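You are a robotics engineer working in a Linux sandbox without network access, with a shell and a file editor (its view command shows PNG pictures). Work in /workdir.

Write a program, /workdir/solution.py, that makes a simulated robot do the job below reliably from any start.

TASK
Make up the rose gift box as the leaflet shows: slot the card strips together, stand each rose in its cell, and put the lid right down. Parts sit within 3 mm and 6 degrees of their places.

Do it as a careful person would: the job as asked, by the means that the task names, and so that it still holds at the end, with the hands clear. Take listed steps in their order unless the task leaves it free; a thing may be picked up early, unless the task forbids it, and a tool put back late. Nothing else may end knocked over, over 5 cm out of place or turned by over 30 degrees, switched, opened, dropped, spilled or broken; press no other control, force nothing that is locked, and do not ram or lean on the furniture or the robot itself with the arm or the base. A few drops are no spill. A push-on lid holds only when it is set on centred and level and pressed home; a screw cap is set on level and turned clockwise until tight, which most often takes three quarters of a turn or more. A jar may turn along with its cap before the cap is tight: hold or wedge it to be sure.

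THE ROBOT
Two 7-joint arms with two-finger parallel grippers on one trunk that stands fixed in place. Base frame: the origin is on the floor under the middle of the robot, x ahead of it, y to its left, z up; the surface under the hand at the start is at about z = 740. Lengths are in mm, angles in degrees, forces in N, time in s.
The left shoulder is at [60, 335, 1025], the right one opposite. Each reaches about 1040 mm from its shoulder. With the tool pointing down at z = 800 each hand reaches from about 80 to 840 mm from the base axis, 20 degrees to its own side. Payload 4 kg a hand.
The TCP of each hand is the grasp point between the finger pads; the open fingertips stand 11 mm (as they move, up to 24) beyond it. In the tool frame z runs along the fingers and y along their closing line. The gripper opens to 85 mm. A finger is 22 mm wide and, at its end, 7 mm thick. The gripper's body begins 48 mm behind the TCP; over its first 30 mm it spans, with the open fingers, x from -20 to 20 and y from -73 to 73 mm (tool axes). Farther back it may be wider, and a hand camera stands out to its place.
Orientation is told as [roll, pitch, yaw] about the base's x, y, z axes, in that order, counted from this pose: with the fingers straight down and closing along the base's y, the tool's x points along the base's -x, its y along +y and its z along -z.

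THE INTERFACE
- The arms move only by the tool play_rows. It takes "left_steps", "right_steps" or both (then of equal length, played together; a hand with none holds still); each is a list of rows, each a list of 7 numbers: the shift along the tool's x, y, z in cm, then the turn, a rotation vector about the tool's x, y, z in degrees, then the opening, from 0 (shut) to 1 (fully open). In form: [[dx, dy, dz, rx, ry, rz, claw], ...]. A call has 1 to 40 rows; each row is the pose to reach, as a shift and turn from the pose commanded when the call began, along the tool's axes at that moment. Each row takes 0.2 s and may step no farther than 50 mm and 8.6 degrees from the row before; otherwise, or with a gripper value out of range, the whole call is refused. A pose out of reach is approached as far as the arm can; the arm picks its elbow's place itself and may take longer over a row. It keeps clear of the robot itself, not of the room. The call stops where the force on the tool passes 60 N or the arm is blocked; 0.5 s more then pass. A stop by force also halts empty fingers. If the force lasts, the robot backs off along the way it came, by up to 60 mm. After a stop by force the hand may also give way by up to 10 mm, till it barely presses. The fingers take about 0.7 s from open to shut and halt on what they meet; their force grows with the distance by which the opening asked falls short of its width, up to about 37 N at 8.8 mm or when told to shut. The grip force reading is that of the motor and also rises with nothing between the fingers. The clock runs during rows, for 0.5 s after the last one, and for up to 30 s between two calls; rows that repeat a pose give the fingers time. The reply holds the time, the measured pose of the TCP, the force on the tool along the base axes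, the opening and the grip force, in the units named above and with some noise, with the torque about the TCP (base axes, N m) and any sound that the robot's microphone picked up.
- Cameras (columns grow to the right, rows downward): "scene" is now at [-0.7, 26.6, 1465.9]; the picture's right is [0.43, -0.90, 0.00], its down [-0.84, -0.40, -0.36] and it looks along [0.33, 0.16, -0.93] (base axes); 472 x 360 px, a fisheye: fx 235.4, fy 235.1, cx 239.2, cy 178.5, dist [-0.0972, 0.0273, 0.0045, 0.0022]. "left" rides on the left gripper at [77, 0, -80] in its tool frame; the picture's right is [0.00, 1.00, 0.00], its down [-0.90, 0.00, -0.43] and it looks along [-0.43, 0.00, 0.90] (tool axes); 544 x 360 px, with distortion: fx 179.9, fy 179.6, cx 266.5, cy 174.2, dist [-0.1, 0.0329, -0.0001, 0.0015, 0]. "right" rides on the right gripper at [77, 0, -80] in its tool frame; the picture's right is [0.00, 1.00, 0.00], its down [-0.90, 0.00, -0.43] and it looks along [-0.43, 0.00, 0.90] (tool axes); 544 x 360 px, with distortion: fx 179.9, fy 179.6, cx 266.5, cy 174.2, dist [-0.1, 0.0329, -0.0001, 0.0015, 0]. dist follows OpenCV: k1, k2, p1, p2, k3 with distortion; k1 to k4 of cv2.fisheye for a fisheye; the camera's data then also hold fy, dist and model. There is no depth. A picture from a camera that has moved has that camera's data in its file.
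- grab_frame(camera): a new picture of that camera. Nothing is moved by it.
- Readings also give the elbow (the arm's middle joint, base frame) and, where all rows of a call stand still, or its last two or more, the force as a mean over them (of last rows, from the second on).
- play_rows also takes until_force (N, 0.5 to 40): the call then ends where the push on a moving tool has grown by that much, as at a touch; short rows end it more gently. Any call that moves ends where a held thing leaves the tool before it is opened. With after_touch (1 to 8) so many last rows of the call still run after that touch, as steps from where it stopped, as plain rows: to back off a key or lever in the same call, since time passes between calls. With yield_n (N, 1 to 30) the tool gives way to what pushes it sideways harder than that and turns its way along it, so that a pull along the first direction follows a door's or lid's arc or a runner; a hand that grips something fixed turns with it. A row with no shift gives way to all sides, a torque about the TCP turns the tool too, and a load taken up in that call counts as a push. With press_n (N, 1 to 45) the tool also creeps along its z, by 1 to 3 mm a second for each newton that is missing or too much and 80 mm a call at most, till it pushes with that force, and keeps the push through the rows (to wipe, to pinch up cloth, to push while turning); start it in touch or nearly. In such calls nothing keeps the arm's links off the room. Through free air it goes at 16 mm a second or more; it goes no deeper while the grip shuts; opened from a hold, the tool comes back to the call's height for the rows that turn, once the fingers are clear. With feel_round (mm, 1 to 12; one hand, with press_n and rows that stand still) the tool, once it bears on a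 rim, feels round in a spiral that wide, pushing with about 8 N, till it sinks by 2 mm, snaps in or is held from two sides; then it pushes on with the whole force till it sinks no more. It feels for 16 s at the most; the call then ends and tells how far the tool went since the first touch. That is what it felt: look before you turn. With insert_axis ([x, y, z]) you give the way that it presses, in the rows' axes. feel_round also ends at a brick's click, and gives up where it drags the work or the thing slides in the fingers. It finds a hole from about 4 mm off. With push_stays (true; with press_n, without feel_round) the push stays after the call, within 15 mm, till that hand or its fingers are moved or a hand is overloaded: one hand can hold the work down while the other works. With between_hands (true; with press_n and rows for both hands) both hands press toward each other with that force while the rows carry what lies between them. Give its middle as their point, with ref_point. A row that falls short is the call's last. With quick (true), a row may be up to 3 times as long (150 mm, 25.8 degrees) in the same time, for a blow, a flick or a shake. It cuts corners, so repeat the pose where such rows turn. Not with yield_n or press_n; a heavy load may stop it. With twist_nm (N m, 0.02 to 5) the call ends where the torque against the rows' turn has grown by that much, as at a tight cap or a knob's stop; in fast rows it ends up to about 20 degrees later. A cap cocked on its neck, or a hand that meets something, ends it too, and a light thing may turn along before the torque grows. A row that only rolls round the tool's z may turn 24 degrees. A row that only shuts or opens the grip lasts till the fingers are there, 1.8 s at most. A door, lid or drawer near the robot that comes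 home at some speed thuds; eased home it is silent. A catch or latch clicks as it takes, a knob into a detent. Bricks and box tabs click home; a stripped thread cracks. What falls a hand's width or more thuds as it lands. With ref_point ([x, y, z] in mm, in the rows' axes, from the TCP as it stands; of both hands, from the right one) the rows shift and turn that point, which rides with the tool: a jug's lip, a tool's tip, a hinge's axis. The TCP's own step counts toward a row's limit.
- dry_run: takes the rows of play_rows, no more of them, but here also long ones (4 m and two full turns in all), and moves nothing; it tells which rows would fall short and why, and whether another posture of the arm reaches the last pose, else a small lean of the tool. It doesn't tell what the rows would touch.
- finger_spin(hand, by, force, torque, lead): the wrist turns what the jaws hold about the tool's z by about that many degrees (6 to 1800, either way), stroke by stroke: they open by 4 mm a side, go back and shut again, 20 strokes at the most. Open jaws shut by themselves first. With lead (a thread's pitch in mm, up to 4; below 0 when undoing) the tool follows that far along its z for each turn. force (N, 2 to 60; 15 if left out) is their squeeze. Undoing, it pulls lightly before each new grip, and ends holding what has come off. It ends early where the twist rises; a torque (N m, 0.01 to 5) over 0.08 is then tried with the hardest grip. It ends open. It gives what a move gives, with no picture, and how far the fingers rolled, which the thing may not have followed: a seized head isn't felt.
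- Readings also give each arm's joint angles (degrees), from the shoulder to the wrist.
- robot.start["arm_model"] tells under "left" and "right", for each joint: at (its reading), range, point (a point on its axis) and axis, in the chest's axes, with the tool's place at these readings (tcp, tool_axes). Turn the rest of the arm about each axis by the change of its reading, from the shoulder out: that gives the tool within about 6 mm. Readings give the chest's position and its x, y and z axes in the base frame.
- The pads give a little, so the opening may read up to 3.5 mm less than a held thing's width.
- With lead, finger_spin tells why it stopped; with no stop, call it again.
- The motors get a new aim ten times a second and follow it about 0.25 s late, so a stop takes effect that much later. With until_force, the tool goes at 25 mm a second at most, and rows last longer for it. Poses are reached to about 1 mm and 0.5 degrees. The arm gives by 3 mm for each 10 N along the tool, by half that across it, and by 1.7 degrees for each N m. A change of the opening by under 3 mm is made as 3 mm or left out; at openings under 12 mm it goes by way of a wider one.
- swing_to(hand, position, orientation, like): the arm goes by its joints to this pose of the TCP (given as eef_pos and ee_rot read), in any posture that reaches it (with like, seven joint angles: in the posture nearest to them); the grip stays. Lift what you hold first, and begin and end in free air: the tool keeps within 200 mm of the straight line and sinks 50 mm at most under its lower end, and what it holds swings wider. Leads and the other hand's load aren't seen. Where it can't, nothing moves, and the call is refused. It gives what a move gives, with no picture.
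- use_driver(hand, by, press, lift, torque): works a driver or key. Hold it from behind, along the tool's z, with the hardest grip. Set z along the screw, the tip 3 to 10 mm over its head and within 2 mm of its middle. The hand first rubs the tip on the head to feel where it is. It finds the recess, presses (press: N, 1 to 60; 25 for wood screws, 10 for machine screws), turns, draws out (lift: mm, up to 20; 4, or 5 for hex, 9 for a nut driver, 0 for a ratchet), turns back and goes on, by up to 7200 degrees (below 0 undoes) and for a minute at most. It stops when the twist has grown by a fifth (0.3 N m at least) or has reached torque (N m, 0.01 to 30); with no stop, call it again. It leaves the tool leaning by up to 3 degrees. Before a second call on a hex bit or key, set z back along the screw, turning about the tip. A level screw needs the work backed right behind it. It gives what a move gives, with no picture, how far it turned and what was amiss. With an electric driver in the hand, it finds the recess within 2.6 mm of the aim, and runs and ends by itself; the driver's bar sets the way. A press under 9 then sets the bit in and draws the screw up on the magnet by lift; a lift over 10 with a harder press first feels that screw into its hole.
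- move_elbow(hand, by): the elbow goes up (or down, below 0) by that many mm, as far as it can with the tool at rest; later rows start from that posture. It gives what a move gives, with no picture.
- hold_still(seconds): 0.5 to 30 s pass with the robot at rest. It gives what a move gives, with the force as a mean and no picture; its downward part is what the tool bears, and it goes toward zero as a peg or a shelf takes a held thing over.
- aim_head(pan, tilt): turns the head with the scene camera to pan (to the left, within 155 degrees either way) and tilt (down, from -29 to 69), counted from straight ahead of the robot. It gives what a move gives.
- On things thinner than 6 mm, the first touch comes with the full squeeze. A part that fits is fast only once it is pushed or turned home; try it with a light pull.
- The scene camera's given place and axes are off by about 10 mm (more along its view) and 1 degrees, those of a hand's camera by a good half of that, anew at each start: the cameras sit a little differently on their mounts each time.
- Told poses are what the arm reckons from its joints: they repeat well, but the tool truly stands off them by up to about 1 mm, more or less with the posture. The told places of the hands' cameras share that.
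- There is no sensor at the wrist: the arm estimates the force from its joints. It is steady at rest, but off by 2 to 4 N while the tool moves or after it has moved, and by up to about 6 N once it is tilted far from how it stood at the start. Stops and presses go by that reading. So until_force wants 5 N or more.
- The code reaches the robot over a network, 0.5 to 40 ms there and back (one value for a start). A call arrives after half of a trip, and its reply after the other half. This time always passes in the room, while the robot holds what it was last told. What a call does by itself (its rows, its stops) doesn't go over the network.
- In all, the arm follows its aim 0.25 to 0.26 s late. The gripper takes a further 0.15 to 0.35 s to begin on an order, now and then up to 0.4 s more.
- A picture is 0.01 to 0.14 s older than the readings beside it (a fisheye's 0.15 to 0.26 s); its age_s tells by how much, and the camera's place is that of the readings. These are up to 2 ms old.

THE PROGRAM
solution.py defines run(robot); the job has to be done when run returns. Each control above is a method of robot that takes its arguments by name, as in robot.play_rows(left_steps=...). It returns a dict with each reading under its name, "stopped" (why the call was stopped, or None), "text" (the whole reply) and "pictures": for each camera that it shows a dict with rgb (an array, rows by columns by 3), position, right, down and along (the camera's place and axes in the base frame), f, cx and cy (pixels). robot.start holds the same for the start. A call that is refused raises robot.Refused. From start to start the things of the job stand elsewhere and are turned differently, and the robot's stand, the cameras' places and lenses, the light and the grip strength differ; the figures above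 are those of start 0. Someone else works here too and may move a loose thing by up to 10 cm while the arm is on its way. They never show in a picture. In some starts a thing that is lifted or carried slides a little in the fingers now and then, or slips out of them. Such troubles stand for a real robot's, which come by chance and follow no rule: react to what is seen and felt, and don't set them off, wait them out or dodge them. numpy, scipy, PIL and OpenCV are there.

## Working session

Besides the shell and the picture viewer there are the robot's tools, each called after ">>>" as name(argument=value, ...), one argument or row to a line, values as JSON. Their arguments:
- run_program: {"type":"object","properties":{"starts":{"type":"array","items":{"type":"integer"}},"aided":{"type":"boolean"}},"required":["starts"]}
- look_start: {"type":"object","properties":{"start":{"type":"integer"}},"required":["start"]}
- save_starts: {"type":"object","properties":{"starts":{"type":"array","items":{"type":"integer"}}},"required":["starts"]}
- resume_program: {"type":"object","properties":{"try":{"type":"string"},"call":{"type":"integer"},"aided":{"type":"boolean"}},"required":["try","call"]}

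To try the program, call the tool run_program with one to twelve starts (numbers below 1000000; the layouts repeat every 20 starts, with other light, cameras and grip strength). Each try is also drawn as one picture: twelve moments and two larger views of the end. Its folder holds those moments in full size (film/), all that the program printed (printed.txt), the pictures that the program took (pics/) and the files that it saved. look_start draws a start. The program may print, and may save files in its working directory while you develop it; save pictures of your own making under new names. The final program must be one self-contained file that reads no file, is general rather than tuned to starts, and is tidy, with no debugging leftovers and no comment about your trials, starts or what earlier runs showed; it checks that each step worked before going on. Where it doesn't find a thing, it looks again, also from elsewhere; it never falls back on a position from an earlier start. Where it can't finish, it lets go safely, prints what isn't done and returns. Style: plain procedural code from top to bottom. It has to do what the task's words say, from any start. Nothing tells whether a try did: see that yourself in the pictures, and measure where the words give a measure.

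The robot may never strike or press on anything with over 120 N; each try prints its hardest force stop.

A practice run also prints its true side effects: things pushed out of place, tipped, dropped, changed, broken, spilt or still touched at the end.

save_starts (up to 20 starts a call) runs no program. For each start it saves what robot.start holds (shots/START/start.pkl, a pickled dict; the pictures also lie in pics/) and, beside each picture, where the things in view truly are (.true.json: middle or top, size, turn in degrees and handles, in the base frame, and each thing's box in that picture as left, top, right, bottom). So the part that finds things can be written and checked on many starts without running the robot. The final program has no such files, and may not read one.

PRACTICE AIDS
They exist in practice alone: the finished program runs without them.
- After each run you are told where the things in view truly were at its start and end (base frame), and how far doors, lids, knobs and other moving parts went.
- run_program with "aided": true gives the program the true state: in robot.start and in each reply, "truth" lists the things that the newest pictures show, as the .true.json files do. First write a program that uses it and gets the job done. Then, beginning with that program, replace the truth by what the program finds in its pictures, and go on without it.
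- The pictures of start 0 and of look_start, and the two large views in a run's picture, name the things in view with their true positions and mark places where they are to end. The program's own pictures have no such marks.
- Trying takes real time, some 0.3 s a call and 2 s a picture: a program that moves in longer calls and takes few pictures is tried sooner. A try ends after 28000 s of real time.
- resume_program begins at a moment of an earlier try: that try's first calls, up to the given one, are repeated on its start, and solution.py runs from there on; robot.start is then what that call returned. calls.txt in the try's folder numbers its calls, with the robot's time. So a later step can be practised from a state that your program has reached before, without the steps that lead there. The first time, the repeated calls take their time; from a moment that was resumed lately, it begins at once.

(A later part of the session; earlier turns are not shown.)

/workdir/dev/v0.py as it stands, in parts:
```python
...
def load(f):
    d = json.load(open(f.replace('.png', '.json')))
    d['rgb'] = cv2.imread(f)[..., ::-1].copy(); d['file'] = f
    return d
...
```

>>> run_program(
  starts=[11,12,13,14,15,16,17,18,19],
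  aided=true,
)

```text
start 11: the program ran to its end; ended at 125 s after 89 calls; force stops 0; side effects: none; picture: runs/010_start11/film.png
truly, at the start (base frame, mm): gift tray middle [626.0, 61.0, 755.0], turned -136.0 degrees; long card strip middle [544.0, 381.0, 757.0], turned -92.0 degrees; short card strip middle [504.0, 382.0, 757.0], turned -92.0 degrees; short card strip middle [464.0, 383.0, 757.0], turned -92.0 degrees; rolled rose middle [744.0, -154.0, 760.0], turned 73.0 degrees; rolled rose middle [526.0, -50.0, 760.0], turned 169.0 degrees; rolled rose middle [636.0, -237.0, 774.0], turned -93.0 degrees; rolled rose middle [494.0, -342.0, 774.0], turned -118.0 degrees; rolled rose middle [654.0, -443.0, 763.0], turned -75.0 degrees; rolled rose middle [574.0, -227.0, 774.0], turned -21.0 degrees; clear lid middle [703.0, 414.0, 789.0], turned -17.0 degrees; gift rose board middle [586.0, -234.0, 747.0], turned -93.0 degrees; card strip board middle [574.0, 380.0, 747.0], turned -92.0 degrees
truly, at the end (base frame, mm): gift tray middle [626.0, 61.0, 755.0], turned -136.0 degrees; long card strip middle [544.0, 381.0, 757.0], turned -92.0 degrees; short card strip middle [504.0, 382.0, 757.0], turned -92.0 degrees; short card strip middle [464.0, 383.0, 757.0], turned -92.0 degrees; rolled rose middle [744.0, -154.0, 760.0], turned 73.0 degrees; rolled rose middle [526.0, -50.0, 760.0], turned 169.0 degrees; rolled rose middle [636.0, -237.0, 774.0], turned -93.0 degrees; rolled rose middle [494.0, -342.0, 774.0], turned -118.0 degrees; rolled rose middle [654.0, -443.0, 763.0], turned -75.0 degrees; rolled rose middle [574.0, -227.0, 774.0], turned -21.0 degrees; clear lid middle [703.0, 414.0, 789.0], turned -17.0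 degrees; card strip board middle [574.0, 380.0, 747.0], turned -92.0 degrees; satin petal box middle [460.0, -605.0, 755.0], turned -91.0 degrees; gift rose board middle [586.0, -234.0, 747.0], turned -93.0 degrees; hair clip box middle [560.0, -605.0, 756.0], turned -90.0 degrees; shipping label middle [665.0, -650.0, 815.0], turned -90.0 degrees

start 12: the program ran to its end; ended at 124 s after 88 calls; force stops 0; side effects: none; picture: runs/010_start12/film.png
truly, at the start (base frame, mm): gift tray middle [659.0, 11.0, 755.0], turned 178.0 degrees; long card strip middle [542.0, 341.0, 757.0], turned -90.0 degrees; short card strip middle [502.0, 341.0, 757.0], turned -90.0 degrees; short card strip middle [462.0, 341.0, 757.0], turned -90.0 degrees; rolled rose middle [653.0, -121.0, 774.0], turned -22.0 degrees; rolled rose middle [539.0, -132.0, 774.0], turned -80.0 degrees; rolled rose middle [594.0, -208.0, 774.0], turned 82.0 degrees; rolled rose middle [556.0, -280.0, 774.0], turned 20.0 degrees; rolled rose middle [653.0, -381.0, 760.0], turned 161.0 degrees; rolled rose middle [520.0, -199.0, 774.0], turned -98.0 degrees; clear lid middle [720.0, 392.0, 787.0], turned -145.0 degrees; card strip board middle [572.0, 341.0, 747.0], turned -90.0 degrees; gift rose board middle [569.0, -206.0, 747.0], turned -98.0 degrees
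truly, at the end (base frame, mm): gift tray middle [659.0, 11.0, 755.0], turned 178.0 degrees; long card strip middle [542.0, 341.0, 757.0], turned -90.0 degrees; short card strip middle [502.0, 341.0, 757.0], turned -90.0 degrees; short card strip middle [462.0, 341.0, 757.0], turned -90.0 degrees; rolled rose middle [653.0, -121.0, 774.0], turned -22.0 degrees; rolled rose middle [539.0, -132.0, 774.0], turned -80.0 degrees; rolled rose middle [594.0, -208.0, 774.0], turned 82.0 degrees; rolled rose middle [556.0, -280.0, 774.0], turned 20.0 degrees; rolled rose middle [653.0, -381.0, 760.0], turned 161.0 degrees; rolled rose middle [520.0, -199.0, 774.0], turned -98.0 degrees; clear lid middle [720.0, 392.0, 787.0], turned -145.0 degrees; card strip board middle [572.0, 341.0, 747.0], turned -90.0 degrees; satin petal box middle [460.0, -605.0, 755.0], turned -91.0 degrees; gift rose board middle [569.0, -206.0, 747.0], turned -98.0 degrees; hair clip box middle [560.0, -605.0, 756.0], turned -90.0 degrees; shipping label middle [665.0, -650.0, 815.0], turned -90.0 degrees

start 13: the program ran to its end; ended at 134 s after 89 calls; force stops 0; side effects: none; picture: runs/010_start13/film.png
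truly, at the start (base frame, mm): gift tray middle [450.0, -111.0, 755.0], turned 18.0 degrees; long card strip middle [398.0, 210.0, 757.0], turned -98.0 degrees; short card strip middle [359.0, 216.0, 757.0], turned -98.0 degrees; short card strip middle [319.0, 221.0, 757.0], turned -98.0 degrees; rolled rose middle [642.0, -331.0, 763.0], turned -51.0 degrees; rolled rose middle [397.0, -291.0, 774.0], turned 118.0 degrees; rolled rose middle [456.0, -390.0, 774.0], turned -106.0 degrees; rolled rose middle [347.0, -505.0, 760.0], turned 138.0 degrees; rolled rose middle [539.0, -454.0, 761.0], turned 106.0 degrees; rolled rose middle [392.0, -381.0, 774.0], turned -88.0 degrees; clear lid middle [565.0, 244.0, 786.0], turned 147.0 degrees; gift rose board middle [408.0, -376.0, 747.0], turned -106.0 degrees; card strip board middle [428.0, 206.0, 747.0], turned -98.0 degrees; gift box leaflet middle [729.0, -126.0, 873.0], turned -83.0 degrees
truly, at the end (base frame, mm): gift tray middle [450.0, -111.0, 755.0], turned 18.0 degrees; long card strip middle [398.0, 210.0, 757.0], turned -98.0 degrees; short card strip middle [359.0, 216.0, 757.0], turned -98.0 degrees; short card strip middle [319.0, 221.0, 757.0], turned -98.0 degrees; rolled rose middle [642.0, -331.0, 763.0], turned -51.0 degrees; rolled rose middle [397.0, -291.0, 774.0], turned 118.0 degrees; rolled rose middle [456.0, -390.0, 774.0], turned -106.0 degrees; rolled rose middle [347.0, -505.0, 760.0], turned 138.0 degrees; rolled rose middle [539.0, -454.0, 761.0], turned 106.0 degrees; rolled rose middle [392.0, -381.0, 774.0], turned -88.0 degrees; clear lid middle [565.0, 244.0, 786.0], turned 147.0 degrees; gift rose board middle [408.0, -376.0, 747.0], turned -106.0 degrees; card strip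 board middle [428.0, 206.0, 747.0], turned -98.0 degrees

start 14: the program ran to its end; ended at 123 s after 89 calls; force stops 0; side effects: none; picture: runs/010_start14/film.png
truly, at the start (base frame, mm): gift tray middle [516.0, 45.0, 755.0], turned -160.0 degrees; long card strip middle [430.0, 351.0, 757.0], turned -102.0 degrees; short card strip middle [391.0, 360.0, 757.0], turned -102.0 degrees; short card strip middle [351.0, 368.0, 757.0], turned -102.0 degrees; rolled rose middle [555.0, -105.0, 760.0], turned -150.0 degrees; rolled rose middle [478.0, -166.0, 760.0], turned -58.0 degrees; rolled rose middle [510.0, -320.0, 774.0], turned 118.0 degrees; rolled rose middle [429.0, -382.0, 774.0], turned 102.0 degrees; rolled rose middle [534.0, -456.0, 774.0], turned 152.0 degrees; rolled rose middle [441.0, -302.0, 774.0], turned -115.0 degrees; clear lid middle [583.0, 331.0, 789.0], turned -22.0 degrees; gift rose board middle [487.0, -322.0, 747.0], turned -115.0 degrees; card strip board middle [459.0, 345.0, 747.0], turned -102.0 degrees; gift box leaflet middle [788.0, -23.0, 873.0], turned -84.0 degrees
truly, at the end (base frame, mm): gift tray middle [516.0, 45.0, 755.0], turned -160.0 degrees; long card strip middle [430.0, 351.0, 757.0], turned -102.0 degrees; short card strip middle [391.0, 360.0, 757.0], turned -102.0 degrees; short card strip middle [351.0, 368.0, 757.0], turned -102.0 degrees; rolled rose middle [555.0, -105.0, 760.0], turned -150.0 degrees; rolled rose middle [478.0, -166.0, 760.0], turned -58.0 degrees; rolled rose middle [510.0, -320.0, 774.0], turned 118.0 degrees; rolled rose middle [429.0, -382.0, 774.0], turned 102.0 degrees; rolled rose middle [534.0, -456.0, 774.0], turned 152.0 degrees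; rolled rose middle [441.0, -302.0, 774.0], turned -115.0 degrees; clear lid middle [583.0, 331.0, 789.0], turned -22.0 degrees; card strip board middle [459.0, 345.0, 747.0], turned -102.0 degrees; gift rose board middle [487.0, -322.0, 747.0], turned -115.0 degrees; satin petal box middle [360.0, -655.0, 755.0], turned -91.0 degrees; hair clip box middle [460.0, -655.0, 756.0], turned -90.0 degrees; shipping label middle [565.0, -700.0, 815.0], turned -90.0 degrees

start 15: the program ran to its end; ended at 122 s after 88 calls; force stops 0; side effects: none; picture: runs/010_start15/film.png
truly, at the start (base frame, mm): gift tray middle [514.0, 0.0, 755.0], turned 58.0 degrees; long card strip middle [415.0, 270.0, 757.0], turned -86.0 degrees; short card strip middle [375.0, 267.0, 757.0], turned -86.0 degrees; short card strip middle [336.0, 264.0, 757.0], turned -86.0 degrees; rolled rose middle [445.0, -100.0, 760.0], turned 85.0 degrees; rolled rose middle [390.0, -76.0, 761.0], turned -174.0 degrees; rolled rose middle [509.0, -284.0, 774.0], turned -85.0 degrees; rolled rose middle [421.0, -462.0, 760.0], turned 92.0 degrees; rolled rose middle [696.0, -363.0, 761.0], turned 61.0 degrees; rolled rose middle [430.0, -283.0, 774.0], turned -72.0 degrees; clear lid middle [555.0, 333.0, 789.0], turned 144.0 degrees; card strip board middle [445.0, 272.0, 747.0], turned -86.0 degrees; gift rose board middle [459.0, -289.0, 747.0], turned -85.0 degrees; gift box leaflet middle [776.0, -33.0, 873.0], turned -79.0 degrees
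truly, at the end (base frame, mm): gift tray middle [514.0, 0.0, 755.0], turned 58.0 degrees; long card strip middle [415.0, 270.0, 757.0], turned -86.0 degrees; short card strip middle [375.0, 267.0, 757.0], turned -86.0 degrees; short card strip middle [336.0, 264.0, 757.0], turned -86.0 degrees; rolled rose middle [445.0, -100.0, 760.0], turned 85.0 degrees; rolled rose middle [390.0, -76.0, 761.0], turned -174.0 degrees; rolled rose middle [509.0, -284.0, 774.0], turned -85.0 degrees; rolled rose middle [421.0, -462.0, 760.0], turned 92.0 degrees; rolled rose middle [696.0, -363.0, 761.0], turned 61.0 degrees; rolled rose middle [430.0, -283.0, 774.0], turned -72.0 degrees; clear lid middle [555.0, 333.0, 789.0], turned 144.0 degrees; gift rose board middle [459.0, -289.0, 747.0], turned -85.0 degrees; card strip board middle [445.0, 272.0, 747.0], turned -86.0 degrees; satin petal box middle [360.0, -705.0, 755.0], turned -91.0 degrees; hair clip box middle [460.0, -705.0, 756.0], turned -90.0 degrees

start 16: the program ran to its end; ended at 118 s after 88 calls; force stops 0; side effects: none; picture: runs/010_start16/film.png
truly, at the start (base frame, mm): gift tray middle [508.0, 26.0, 755.0], turned -4.0 degrees; long card strip middle [392.0, 277.0, 757.0], turned -79.0 degrees; short card strip middle [352.0, 269.0, 757.0], turned -79.0 degrees; short card strip middle [313.0, 261.0, 757.0], turned -79.0 degrees; rolled rose middle [508.0, -54.0, 760.0], turned 123.0 degrees; rolled rose middle [368.0, -107.0, 760.0], turned -180.0 degrees; rolled rose middle [482.0, -269.0, 774.0], turned -91.0 degrees; rolled rose middle [354.0, -347.0, 774.0], turned -124.0 degrees; rolled rose middle [571.0, -332.0, 774.0], turned 37.0 degrees; rolled rose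 middle [411.0, -274.0, 774.0], turned -92.0 degrees; clear lid middle [494.0, 214.0, 789.0], turned 91.0 degrees; gift rose board middle [461.0, -275.0, 747.0], turned -92.0 degrees; card strip board middle [421.0, 283.0, 747.0], turned -79.0 degrees; gift box leaflet middle [728.0, 69.0, 873.0], turned -91.0 degrees
truly, at the end (base frame, mm): gift tray middle [508.0, 26.0, 755.0], turned -4.0 degrees; long card strip middle [392.0, 277.0, 757.0], turned -79.0 degrees; short card strip middle [352.0, 269.0, 757.0], turned -79.0 degrees; short card strip middle [313.0, 261.0, 757.0], turned -79.0 degrees; rolled rose middle [508.0, -54.0, 760.0], turned 123.0 degrees; rolled rose middle [368.0, -107.0, 760.0], turned -180.0 degrees; rolled rose middle [482.0, -269.0, 774.0], turned -91.0 degrees; rolled rose middle [354.0, -347.0, 774.0], turned -124.0 degrees; rolled rose middle [571.0, -332.0, 774.0], turned 37.0 degrees; rolled rose middle [411.0, -274.0, 774.0], turned -92.0 degrees; clear lid middle [494.0, 214.0, 789.0], turned 91.0 degrees; card strip board middle [421.0, 283.0, 747.0], turned -79.0 degrees; gift rose board middle [461.0, -275.0, 747.0], turned -92.0 degrees; hair clip box middle [410.0, -655.0, 756.0], turned -90.0 degrees; satin petal box middle [310.0, -655.0, 755.0], turned -91.0 degrees; shipping label middle [515.0, -700.0, 815.0], turned -90.0 degrees

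start 17: the program ran to its end; ended at 117 s after 89 calls; force stops 0; side effects: none; picture: runs/010_start17/film.png
truly, at the start (base frame, mm): gift tray middle [531.0, -9.0, 755.0], turned -108.0 degrees; long card strip middle [445.0, 271.0, 757.0], turned -101.0 degrees; short card strip middle [406.0, 279.0, 757.0], turned -101.0 degrees; short card strip middle [367.0, 287.0, 757.0], turned -101.0 degrees; rolled rose middle [513.0, -234.0, 774.0], turned 142.0 degrees; rolled rose middle [405.0, -215.0, 761.0], turned 168.0 degrees; rolled rose middle [503.0, -354.0, 774.0], turned 169.0 degrees; rolled rose middle [404.0, -538.0, 760.0], turned -67.0 degrees; rolled rose middle [520.0, -415.0, 774.0], turned -175.0 degrees; rolled rose middle [443.0, -346.0, 774.0], turned -88.0 degrees; clear lid middle [590.0, 343.0, 786.0], turned 16.0 degrees; card strip board middle [475.0, 265.0, 747.0], turned -101.0 degrees; gift rose board middle [493.0, -345.0, 747.0], turned -88.0 degrees; gift box leaflet middle [822.0, -47.0, 873.0], turned -107.0 degrees
truly, at the end (base frame, mm): gift tray middle [531.0, -9.0, 755.0], turned -108.0 degrees; long card strip middle [445.0, 271.0, 757.0], turned -101.0 degrees; short card strip middle [406.0, 279.0, 757.0], turned -101.0 degrees; short card strip middle [367.0, 287.0, 757.0], turned -101.0 degrees; rolled rose middle [513.0, -234.0, 774.0], turned 142.0 degrees; rolled rose middle [405.0, -215.0, 761.0], turned 168.0 degrees; rolled rose middle [503.0, -354.0, 774.0], turned 169.0 degrees; rolled rose middle [404.0, -538.0, 760.0], turned -67.0 degrees; rolled rose middle [520.0, -415.0, 774.0], turned -175.0 degrees; rolled rose middle [443.0, -346.0, 774.0], turned -88.0 degrees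; clear lid middle [590.0, 343.0, 786.0], turned 16.0 degrees; gift rose board middle [493.0, -345.0, 747.0], turned -88.0 degrees; card strip board middle [475.0, 265.0, 747.0], turned -101.0 degrees; satin petal box middle [360.0, -705.0, 755.0], turned -91.0 degrees; hair clip box middle [460.0, -705.0, 756.0], turned -90.0 degrees

start 18: the program ran to its end; ended at 119 s after 88 calls; force stops 0; side effects: none; picture: runs/010_start18/film.png
truly, at the start (base frame, mm): gift tray middle [629.0, -27.0, 755.0], turned -155.0 degrees; long card strip middle [530.0, 273.0, 757.0], turned -84.0 degrees; short card strip middle [490.0, 268.0, 757.0], turned -84.0 degrees; short card strip middle [450.0, 264.0, 757.0], turned -84.0 degrees; rolled rose middle [671.0, -229.0, 774.0], turned 162.0 degrees; rolled rose middle [479.0, -246.0, 774.0], turned -38.0 degrees; rolled rose middle [595.0, -306.0, 774.0], turned -115.0 degrees; rolled rose middle [536.0, -406.0, 774.0], turned 85.0 degrees; rolled rose middle [640.0, -429.0, 760.0], turned 167.0 degrees; rolled rose middle [524.0, -332.0, 774.0], turned -41.0 degrees; clear lid middle [679.0, 361.0, 785.0], turned 95.0 degrees; gift rose board middle [552.0, -305.0, 747.0], turned -82.0 degrees; card strip board middle [560.0, 276.0, 747.0], turned -84.0 degrees
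truly, at the end (base frame, mm): gift tray middle [629.0, -27.0, 755.0], turned -155.0 degrees; long card strip middle [530.0, 273.0, 757.0], turned -84.0 degrees; short card strip middle [490.0, 268.0, 757.0], turned -84.0 degrees; short card strip middle [450.0, 264.0, 757.0], turned -84.0 degrees; rolled rose middle [671.0, -229.0, 774.0], turned 162.0 degrees; rolled rose middle [479.0, -246.0, 774.0], turned -38.0 degrees; rolled rose middle [595.0, -306.0, 774.0], turned -115.0 degrees; rolled rose middle [536.0, -406.0, 774.0], turned 85.0 degrees; rolled rose middle [640.0, -429.0, 760.0], turned 167.0 degrees; rolled rose middle [524.0, -332.0, 774.0], turned -41.0 degrees; clear lid middle [679.0, 361.0, 785.0], turned 95.0 degrees; gift rose board middle [552.0, -305.0, 747.0], turned -82.0 degrees; card strip board middle [560.0, 276.0, 747.0], turned -84.0 degrees; satin petal box middle [460.0, -705.0, 755.0], turned -91.0 degrees

start 19: the program ran to its end; ended at 123 s after 89 calls; force stops 0; side effects: none; picture: runs/010_start19/film.png
truly, at the start (base frame, mm): gift tray middle [450.0, 50.0, 755.0], turned -157.0 degrees; long card strip middle [438.0, 325.0, 757.0], turned -93.0 degrees; short card strip middle [398.0, 327.0, 757.0], turned -93.0 degrees; short card strip middle [358.0, 329.0, 757.0], turned -93.0 degrees; rolled rose middle [627.0, -162.0, 760.0], turned 117.0 degrees; rolled rose middle [450.0, -120.0, 760.0], turned 16.0 degrees; rolled rose middle [489.0, -262.0, 774.0], turned 44.0 degrees; rolled rose middle [445.0, -346.0, 774.0], turned -12.0 degrees; rolled rose middle [592.0, -320.0, 774.0], turned -38.0 degrees; rolled rose middle [425.0, -255.0, 774.0], turned -92.0 degrees; clear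 lid middle [579.0, 375.0, 789.0], turned -25.0 degrees; gift rose board middle [475.0, -256.0, 747.0], turned -92.0 degrees; card strip board middle [468.0, 324.0, 747.0], turned -93.0 degrees; gift box leaflet middle [818.0, 80.0, 873.0], turned -88.0 degrees
truly, at the end (base frame, mm): gift tray middle [450.0, 50.0, 755.0], turned -157.0 degrees; long card strip middle [438.0, 325.0, 757.0], turned -93.0 degrees; short card strip middle [398.0, 327.0, 757.0], turned -93.0 degrees; short card strip middle [358.0, 329.0, 757.0], turned -93.0 degrees; rolled rose middle [627.0, -162.0, 760.0], turned 117.0 degrees; rolled rose middle [450.0, -120.0, 760.0], turned 16.0 degrees; rolled rose middle [489.0, -262.0, 774.0], turned 44.0 degrees; rolled rose middle [445.0, -346.0, 774.0], turned -12.0 degrees; rolled rose middle [544.0, -263.0, 774.0], turned -45.0 degrees; rolled rose middle [425.0, -255.0, 774.0], turned -92.0 degrees; clear lid middle [579.0, 375.0, 789.0], turned -25.0 degrees; card strip board middle [468.0, 324.0, 747.0], turned -93.0 degrees; gift rose board middle [475.0, -256.0, 747.0], turned -92.0 degrees; satin petal box middle [360.0, -605.0, 755.0], turned -91.0 degrees; hair clip box middle [460.0, -605.0, 756.0], turned -90.0 degrees; shipping label middle [565.0, -650.0, 815.0], turned -90.0 degrees
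```

```bash
cd /workdir && ls . dev runs && cat dev/motion.py && cat dev/v0.py
```

```text
.:
dev
pics
runs
shots
solution.py
start0

dev:
e1.py
lib0.py
mont.py
motion.py
t1.py
truth.json
v0.py

runs:
002_start1
003_start2
004_start2
005_start2
006_start2
007_start5
008_start4
009_start0
009_start1
009_start10
009_start2
009_start3
009_start5
009_start6
009_start7
009_start8
009_start9
010_start11
010_start12
010_start13
010_start14
010_start15
010_start16
010_start17
010_start18
010_start19
import numpy as np, cv2, pickle
from scipy.spatial.transform import Rotation
SIDE = {"left": 1, "right": -1}
POSTURE = [0, 25, -25, 90, 12, 70, 70]
robot = None
_F = open('log.txt', 'w')
def dbg(*a): print(*a, file=_F, flush=True)
now = {}
aim = {}
opening = {}
def axes(pose):
    return Rotation.from_euler("xyz", pose[3:], degrees=True).as_matrix() * [-1, 1, -1]
def measured(hand):
    pose = np.r_[now[hand + "_eef_pos"], now[hand + "_ee_rot"]].astype(float)
    pose[5] += 360 * np.round((aim[hand][5] - pose[5]) / 360)
    return pose
def move(hand, goal, width=None, step=45., hold=0, **options):
    goal = np.array(goal, float)
    if width is not None: opening[hand] = width
    change = goal - aim[hand]
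    count = int(np.ceil(max(np.linalg.norm(change[:3]) / step, abs(change[3:]).sum() / 8.3, 1)))
    path = list(np.linspace(aim[hand], goal, count + 1)[1:]) + [goal] * hold
    size = 40 if abs(change[3:]).sum() < 150 else 18
    for first in range(0, len(path), size):
        start, frame, part = aim[hand], axes(aim[hand]), path[first:first + size]
        rows = [[*(p[:3] - start[:3]) @ frame / 10, *Rotation.from_matrix(frame.T @ axes(p)).as_rotvec(degrees=True), opening[hand] / 85] for p in part]
        now.update(robot.play_rows(**{hand + "_steps": np.array(rows).tolist()}, **options))
        aim[hand] = part[-1]
        miss = measured(hand) - aim[hand]
        dbg(hand[0], np.round(aim[hand], 1).tolist(), 'err', np.round(miss, 1).tolist(), (now['stopped'] or '')[:90], 'F', now[hand+'_ft_force'], 'w', now[hand+'_grip_width'], 'J', np.round(now[hand+'_joint angles']).astype(int).tolist())
        if now["stopped"] or np.linalg.norm(miss[:3]) > 4 or abs(miss[3:]).max() > 2:
            aim[hand] = measured(hand)
            return False
    return True
def swing(hand, pose, like=POSTURE):
    now.update(robot.swing_to(hand=hand, position=[float(v) for v in pose[:3]], orientation=[float(v) for v in pose[3:]], like=like))
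    aim[hand] = np.array(pose, float)
    dbg('swing', hand, np.round(measured(hand)-aim[hand], 1).tolist(), now[hand+'_joint angles'])
def bearing(hand, p): return np.degrees(np.arctan2(p[1]-335*SIDE[hand], p[0]-60))
def view(target, dist, pitch, yaw):
    pose = np.array([0, 0, 0, 0, pitch, yaw], float)
    pose[:3] = np.array(target) - axes(pose) @ (np.array([77, 0, -80]) + dist*np.array([-.431, 0, .902]))
    return pose
def span(hand, pose): return np.linalg.norm(pose[:3] - 310*axes(pose)[:, 2] - [60, 335*SIDE[hand], 1025])
def begin(r):
    global robot
    robot = r; now.update(r.start)
    for h in SIDE:
        aim[h] = np.zeros(6); aim[h] = measured(h); opening[h] = min(85., now[h+'_grip_width'])
import numpy as np, cv2, json, glob
from scipy.spatial.transform import Rotation as Rot
from scipy.optimize import least_squares
from scipy import ndimage as ndi
def load(f):
    d = json.load(open(f.replace('.png', '.json')))
    d['rgb'] = cv2.imread(f)[..., ::-1].copy(); d['file'] = f
    return d
def camera(pic, fix):
    A = np.array([pic['right'], pic['down'], pic['along']], float).T
    return np.array(pic['position'], float)+A @ fix[:3], A @ Rot.from_rotvec(np.radians(fix[3:6])).as_matrix()
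def project(pic, fix, P):
    o, A = camera(pic, fix)
    q = (np.asarray(P, float)-o) @ A
    x, y = q[..., 0]/q[..., 2], q[..., 1]/q[..., 2]
    k1, k2, p1, p2, k3 = pic['dist']; r = x*x+y*y; g = 1+r*(k1+r*(k2+r*k3))
    s = 1+(fix[6]/100 if len(fix) > 6 else 0); dx, dy = (fix[7:9] if len(fix) > 7 else (0, 0))
    return np.stack([pic['cx']+dx+s*pic['f']*(x*g+2*p1*x*y+p2*(r+2*x*x)), pic['cy']+dy+s*pic['fy']*(y*g+p1*(r+2*y*y)+2*p2*x*y)], -1)
def ray(pic, fix, uv):
    o, A = camera(pic, fix)
    K = np.array([[pic['f'], 0, pic['cx']], [0, pic['fy'], pic['cy']], [0, 0, 1]])
    n = cv2.undistortPointsIter(np.array(uv, float).reshape(-1, 1, 2), K, np.array(pic['dist'], float), None, None, (3, 30, 1e-6))[:, 0]
    d = np.c_[n, np.ones(len(n))] @ A.T
    return o, d/np.linalg.norm(d, axis=1)[:, None]
def sample(img, uv):
    sh = uv.shape[:-1]; uv = uv.reshape(-1, 2)
    img = img.astype(np.float32)
    if img.ndim == 2: return ndi.map_coordinates(img, [uv[:, 1], uv[:, 0]], order=1, mode='nearest').reshape(sh)
    return np.stack([ndi.map_coordinates(img[..., c], [uv[:, 1], uv[:, 0]], order=1, mode='nearest') for c in range(3)], -1).reshape(*sh, 3)
def place(p, P):
    return np.asarray(P) @ Rot.from_euler('z', p[2], degrees=True).as_matrix().T+[p[0], p[1], 0]
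def draw(pic, fix, segs, sc=3, col=(0, 255, 255), im=None):
    if im is None: im = cv2.resize(pic['rgb'], None, fx=sc, fy=sc, interpolation=cv2.INTER_CUBIC)
    for a, b in segs:
        uv = project(pic, fix, np.linspace(a, b, 20))
        cv2.polylines(im, [np.round(((uv+.5)*sc-.5)*16).astype(np.int32)], False, col, 1, cv2.LINE_AA, 4)
    return im
```

```bash
cd /workdir && cat dev/e1.py && cat dev/t1.py && cat dev/mont.py && python3 -c "
import json
t=json.load(open('dev/truth.json'))
print(type(t))
k=list(t)[0] if isinstance(t,dict) else 0
print(json.dumps(t[k])[:3000])
"
```

```text
LOG = []
def snap(h, tag):
    r = robot.grab_frame(camera=h); p = dict(r['pictures'][h]); p['tag'] = tag; p['hand'] = h; p['pose'] = measured(h); p['truth'] = r.get('truth'); p['width'] = now[h+'_grip_width']
    LOG.append(p)
def seen():
    D = {}
    for ts in [robot.start['truth']]+[p['truth'] for p in LOG]:
        for t in ts: D[(t['name'], tuple(np.round(np.array(t['centre'])/6)))] = t
    return list(D.values())
def far_view(h, c, dist, pitch, yaw):
    while span(h, view(c, dist, pitch, yaw)) > 700 and abs(pitch) < 40: pitch += 3*(1 if np.cos(np.radians(yaw-bearing(h, c))) < 0 else -1)
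    return view(c, dist, pitch, yaw)
def run(r):
    begin(r)
    park = {h: [400, 380*s, 1030, 0, 0, 90*s] for h, s in SIDE.items()}
    for h in SIDE: swing(h, park[h])
    for h, s in SIDE.items():
        for y in (330, 170, 0) if s > 0 else (400, 220, 0):
            move(h, [520, y*s, 1030, 0, 0, 90*s]); snap(h, 'survey')
        T = seen()
        c = [t for t in T if t['name'] == 'gift tray'][0]['centre'][:2]+[770]
        az = bearing(h, c)
        for k, (psi, pitch, d) in enumerate(((90, 0, 190), (180, 0, 190), (270, 0, 190), (330, 0, 190), (180, 25, 190), (30, 0, 190))):
            pose = view(c, d, pitch, az+s*psi)
            back = max(0, span(h, pose)-705)
            pose[:2] -= back*np.array([np.cos(np.radians(az)), np.sin(np.radians(az))])
            move(h, pose); snap(h, 'cal')
        move(h, np.r_[aim[h][:2], 930, aim[h][3:]])
        swing(h, park[h])
        if h == 'left':
            for t in T:
                if 'strip' in t['name'] and 'board' not in t['name']:
                    move(h, [*t['centre'][:2], 870, 0, 0, t['yaw'] % 180], 30); move(h, [*t['centre'][:2], 815, 0, 0, t['yaw'] % 180]); snap(h, 'strip')
            move(h, np.r_[aim[h][:2], 920, aim[h][3:]], 85)
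            t = [t for t in T if t['name'] == 'clear lid'][0]; c = t['centre'][:2]+[805]
            yaw = (t['yaw']-bearing(h, c)-20) % 180+20+bearing(h, c)
            for y in (yaw+90, yaw):
                move(h, far_view(h, c, 170, 0, y)); snap(h, 'lid')
        else:
            for t in [t for t in seen() if t['name'] == 'rolled rose'][:8]:
                c = t['centre']; az = bearing(h, c)
                for psi, pitch in ((180, 15), (90, 0)) if len(LOG) % 4 < 2 else ((90, 0), (180, 15)):
                    pose = far_view(h, c, 170, pitch, az-psi) if psi == 180 else view(c, 170, 0, az-psi)
                    back = max(0, span(h, pose)-705)
                    pose[:2] -= back*np.array([np.cos(np.radians(az)), np.sin(np.radians(az))])
                    move(h, pose); snap(h, 'rose')
        move(h, np.r_[aim[h][:2], 950, aim[h][3:]])
        swing(h, park[h])
    pickle.dump(LOG, open('data.pkl', 'wb'))
import sys; sys.path.insert(0, 'dev')
from v0 import *
np.set_printoptions(suppress=True, linewidth=200)
from scipy.special import ndtr
fs = [f'runs/004_start2/pics/{n:03d}_left.png' for n in (3, 6, 8, 11, 23)]+[f'runs/006_start2/pics/{n:03d}_left.png' for n in (54, 57, 59, 61, 64, 66)]
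pics = [load(f) for f in fs]; grp = [0]*5+[1]*6
def rim(a, b):
    P, N = [], []
    for s in (-1, 1):
        for t in np.linspace(-a+5, a-5, 30): P.append([t, s*b, 770]); N.append([0, s, 0])
        for t in np.linspace(-b+5, b-5, 20): P.append([s*a, t, 770]); N.append([s, 0, 0])
    return np.array(P, float), np.array(N, float)
def band(pic, fix, P, N, t, reach):
    T = np.cross([0, 0, 1], N)
    c = project(pic, fix, P); tg = project(pic, fix, P+T)-c; tg /= np.linalg.norm(tg, axis=1)[:, None]
    n = np.c_[-tg[:, 1], tg[:, 0]]; w = ((project(pic, fix, P+N*t/2)-c)*n).sum(1); n *= np.sign(w)[:, None]; w = abs(w)
    s = np.arange(-reach-3, reach+3.01, .25)
    X = np.mean([sample(pic['rgb'], c[:, None]+s[None, :, None]*n[:, None]+k*tg[:, None]) for k in (-1, 0, 1)], 0)
    X = X[..., 2] if reach > 2 else X @ [.3, .5, .2]
    ds = np.arange(-reach, reach+.01, .05)
    if reach > 2:
        g = ndi.gaussian_filter1d(X, 4, axis=1, order=2); k = np.argmin(g[:, 12:-12], 1)+12
        return c+s[k][:, None]*n, n, (X.min(1) > 50)&(c[:, 0] > 8)&(c[:, 0] < 535)&(c[:, 1] > 8)&(c[:, 1] < 350)
    z = s[None, None]-ds[None, :, None]
    o = ndtr((z-w[:, None, None])/.75); i = ndtr((-z-w[:, None, None])/.75); B = np.stack([i, 1-o-i, o], -1)
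    G = np.einsum('nkla,nklb->nkab', B, B); h = np.einsum('nkla,nl->nka', B, X); co = np.linalg.solve(G+1e-6*np.eye(3), h[..., None])[..., 0]
    e = (co*h).sum(-1); e[(co[..., 1] < co[..., 0]) | (co[..., 1] > 270)] = 0; k = e.argmax(1)
    co = co[np.arange(len(k)), k]; res = np.sqrt(np.maximum((X**2).sum(1)-e.max(1), 0)/len(s))
    ok = (X.min(1) > 55)&(abs(ds[k]) < reach-.1)&(co[:, 1]-co[:, 0] > 15)&(c[:, 0] > 8)&(c[:, 0] < 535)&(c[:, 1] > 8)&(c[:, 1] < 350)
    return c+ds[k][:, None]*n, n, ok
def solve(t, nfix=6):
    x = np.r_[np.zeros(9), 80.5, 54.3, 570, 1, 4, 569, 1, 4]
    free = np.r_[np.arange(nfix), 9:17]
    for it, reach in enumerate((8, 6, 4, 3, 1.5, 1.5, 1.2, 1.2)):
        obs = []
        for pic, g in zip(pics, grp):
            P, N = rim(*x[9:11]); tp = x[11+3*g:14+3*g]
            obs.append(band(pic, x[:9], place(tp, P), place([0, 0, tp[2]], N), t, reach))
        def res(y, split=False):
            z = x.copy(); z[free] = y; P, N = rim(*z[9:11])
            r = [((project(pic, z[:9], place(z[11+3*g:14+3*g], P))-o[0])*o[1]).sum(1)[o[2]] for pic, g, o in zip(pics, grp, obs)]
            return r if split else np.concatenate(r)
        s = least_squares(res, x[free], loss='cauchy', f_scale=1 if reach > 2 else .3); x[free] = s.x
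    print(t, np.round(x, 2), 'med', np.round(np.median(abs(s.fun)), 3), [(len(r), round(float(np.median(abs(r))), 2)) for r in res(s.x, True)])
    return x
for t in (2.0,): x = solve(t)

np.save('/tmp/x.npy', x)
def rect(tp, a, b, z):
    C = place(tp, [[-a, -b, z], [a, -b, z], [a, b, z], [-a, b, z]]); return [(C[i], C[(i+1) % 4]) for i in range(4)]
ims = []
for k in (1, 3, 6, 8):
    pic, g = pics[k], grp[k]; tp = x[11+3*g:14+3*g]
    im = draw(pic, x[:9], rect(tp, x[9], x[10], 770), sc=5, col=(255, 0, 0))
    im = draw(pic, x[:9], rect(tp, 87, 61, 740), sc=5, im=im, col=(0, 0, 255))
    P, N = rim(*x[9:11]); o = band(pic, x[:9], place(tp, P), place([0, 0, tp[2]], N), 2, 1.2)
    for q in o[0][o[2]]: cv2.circle(im, tuple(np.round((q+.5)*5-.5).astype(int)), 2, (0, 160, 0), -1)
    ims.append(im[300:1200, 830:1830][::-1, ::-1])
cv2.imwrite('/tmp/a.png', np.vstack([np.hstack(ims[:2]), np.hstack(ims[2:])])[..., ::-1])
import sys
from PIL import Image, ImageDraw
# usage: mont.py out scale cols [crop=l,t,r,b] [rot] files...
out, sc, cols = sys.argv[1], float(sys.argv[2]), int(sys.argv[3]); fs = sys.argv[4:]
crop = None; rot = False
if fs[0].startswith('crop='): crop = tuple(map(int, fs[0][5:].split(','))); fs = fs[1:]
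if fs[0] == 'rot': rot = True; fs = fs[1:]
ims = []
for f in fs:
    im = Image.open(f).convert('RGB')
    if crop: im = im.crop(crop)
    if rot: im = im.rotate(180)
    im = im.resize((int(im.width*sc), int(im.height*sc)), Image.LANCZOS)
    ImageDraw.Draw(im).text((3, 3), '/'.join(f.split('/')[-3:]).replace('/pics', '').replace('.png', ''), fill='cyan'); ims.append(im)
W = max(i.width for i in ims); H = max(i.height for i in ims)
M = Image.new('RGB', (W*min(cols, len(ims)), H*((len(ims)+cols-1)//cols)))
for k, im in enumerate(ims): M.paste(im, (k % cols*W, k//cols*H))
M.save(out)
<class 'dict'>
[{"name": "gift tray", "centre": [587.0, 79.0, 755.0], "size": [174.0, 122.0, 30.0], "yaw": 54.0, "tilt": 0, "foot_top_z": [740.0, 770.0]}, {"name": "long card strip", "centre": [529.0, 383.0, 757.0], "size": [155.0, 2.0, 26.0], "yaw": -98.0, "tilt": 0, "foot_top_z": [744.0, 770.0]}, {"name": "short card strip", "centre": [489.0, 388.0, 757.0], "size": [102.0, 2.0, 26.0], "yaw": -98.0, "tilt": 0, "foot_top_z": [744.0, 770.0]}, {"name": "short card strip", "centre": [450.0, 393.0, 757.0], "size": [102.0, 2.0, 26.0], "yaw": -98.0, "tilt": 0, "foot_top_z": [744.0, 770.0]}, {"name": "rolled rose", "centre": [684.0, -165.0, 774.0], "size": [41.0, 41.0, 40.0], "yaw": -16.0, "tilt": 0, "foot_top_z": [754.0, 794.0]}, {"name": "rolled rose", "centre": [508.0, -145.0, 774.0], "size": [41.0, 41.0, 40.0], "yaw": -88.0, "tilt": 0, "foot_top_z": [754.0, 794.0]}, {"name": "rolled rose", "centre": [602.0, -189.0, 774.0], "size": [41.0, 41.0, 40.0], "yaw": -179.0, "tilt": 0, "foot_top_z": [754.0, 794.0]}, {"name": "rolled rose", "centre": [499.0, -309.0, 774.0], "size": [41.0, 41.0, 40.0], "yaw": 21.0, "tilt": 0, "foot_top_z": [754.0, 794.0]}, {"name": "rolled rose", "centre": [601.0, -278.0, 774.0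], "size": [41.0, 41.0, 40.0], "yaw": -122.0, "tilt": 0, "foot_top_z": [754.0, 794.0]}, {"name": "rolled rose", "centre": [530.0, -210.0, 774.0], "size": [41.0, 41.0, 40.0], "yaw": -90.0, "tilt": 0, "foot_top_z": [754.0, 794.0]}, {"name": "clear lid", "centre": [687.0, 295.0, 786.0], "size": [170.0, 118.0, 70.0], "yaw": 105.0, "tilt": 6, "foot_top_z": [740.0, 832.0]}, {"name": "card strip board", "centre": [559.0, 379.0, 747.0], "size": [230.0, 260.0, 14.0], "yaw": -98.0, "tilt": 0, "foot_top_z": [740.0, 754.0]}, {"name": "gift rose board", "centre": [580.0, -210.0, 747.0], "size": [230.0, 260.0, 14.0], "yaw": -90.0, "tilt": 0, "foot_top_z": [740.0, 754.0]}]
```

View /workdir/start0/pics/000_scene.png

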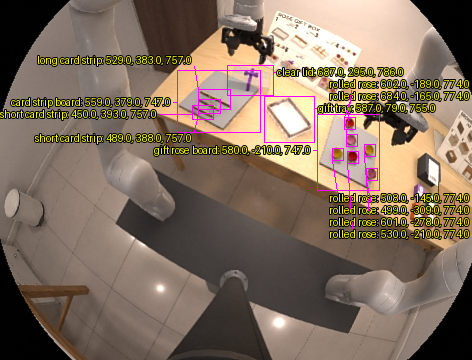

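```bash
cd /workdir && cat > dev/data.py <<'E'
import pickle, glob, numpy as np, json, cv2
def folder(s):
    return [f for f in glob.glob(f'/workdir/runs/0[01][089]_start{s}')][0]
def data(s):
    return pickle.load(open(folder(s)+'/data.pkl','rb'))
TRUTH = json.load(open('/workdir/dev/truth.json'))
def tile(ims, cols):
    H=max(i.shape[0] for i in ims); W=max(i.shape[1] for i in ims)
    M=np.zeros((H*((len(ims)+cols-1)//cols), W*min(cols,len(ims)),3),np.uint8)
    for k,i in enumerate(ims):
        if i.ndim==2: i=np.dstack([i]*3)
        M[k//cols*H:k//cols*H+i.shape[0], k%cols*W:k%cols*W+i.shape[1]]=i
    return M
def save(im, f='/tmp/a.png'): cv2.imwrite(f, np.ascontiguousarray(im[...,::-1]))
def label(im, t, col=(0,255,255)):
    im=np.ascontiguousarray(im); cv2.putText(im,str(t),(3,14),0,.5,col,1,cv2.LINE_AA); return im
E
python3 -c "
import sys; sys.path.insert(0,'dev')
from data import *
D=data(0)
for p in D: print(p['hand'],p['tag'],np.round(p['pose']).tolist())
print(D[0].keys())
ims=[label(p['rgb'][::-1,::-1].copy(),p['hand']+' '+p['tag']) for p in D if p['tag']=='survey']
save(tile(ims,3))
"
```

```text
left survey [520.0, 330.0, 1030.0, 0.0, 0.0, 90.0]
left survey [519.0, 170.0, 1030.0, 0.0, -0.0, 90.0]
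left survey [519.0, 0.0, 1030.0, 0.0, -0.0, 90.0]
left cal [585.0, 74.0, 862.0, -0.0, 0.0, 64.0]
left cal [591.0, 77.0, 861.0, 0.0, 0.0, 154.0]
left cal [588.0, 83.0, 861.0, 0.0, -0.0, 244.0]
left cal [585.0, 82.0, 862.0, 0.0, -0.0, 304.0]
left cal [556.0, 94.0, 855.0, 0.0, 25.0, 154.0]
left cal [583.0, 79.0, 861.0, 0.0, 0.0, 4.0]
left strip [529.0, 384.0, 816.0, 0.0, -0.0, 82.0]
left strip [489.0, 388.0, 815.0, 0.0, 0.0, 82.0]
left strip [450.0, 392.0, 815.0, 0.0, 0.0, 82.0]
left lid [684.0, 294.0, 879.0, -0.0, -0.0, 195.0]
left lid [686.0, 299.0, 879.0, -0.0, -0.0, 105.0]
right survey [520.0, -400.0, 1030.0, -0.0, 0.0, -90.0]
right survey [520.0, -220.0, 1030.0, -0.0, -0.0, -90.0]
right survey [520.0, -0.0, 1029.0, -0.0, -0.0, -90.0]
right cal [584.0, 83.0, 861.0, 0.0, 0.0, -52.0]
right cal [591.0, 82.0, 862.0, -0.0, -0.0, -142.0]
right cal [590.0, 75.0, 861.0, -0.0, 0.0, -232.0]
right cal [584.0, 75.0, 861.0, 0.0, 0.0, -292.0]
right cal [560.0, 58.0, 855.0, -0.0, 25.0, -142.0]
right cal [582.0, 78.0, 861.0, 0.0, -0.0, 8.0]
right rose [685.0, -168.0, 847.0, -0.0, 0.0, -75.0]
right rose [662.0, -171.0, 844.0, -0.0, 15.0, -165.0]
right rose [488.0, -153.0, 844.0, 0.0, 15.0, -157.0]
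right rose [509.0, -149.0, 847.0, 0.0, -0.0, -67.0]
right rose [602.0, -192.0, 848.0, 0.0, 0.0, -75.0]
right rose [580.0, -195.0, 844.0, -0.0, 15.0, -165.0]
right rose [477.0, -310.0, 844.0, -0.0, 15.0, -176.0]
right rose [499.0, -313.0, 847.0, -0.0, 0.0, -86.0]
right rose [601.0, -282.0, 847.0, -0.0, 0.0, -84.0]
right rose [579.0, -280.0, 843.0, 0.0, 15.0, -174.0]
right rose [508.0, -216.0, 844.0, 0.0, 15.0, -165.0]
right rose [530.0, -213.0, 847.0, -0.0, -0.0, -75.0]
dict_keys(['position', 'right', 'down', 'along', 'f', 'cx', 'cy', 'fy', 'dist', 'model', 'age_s', 'rgb', 'tag', 'hand', 'pose', 'truth', 'width'])
```

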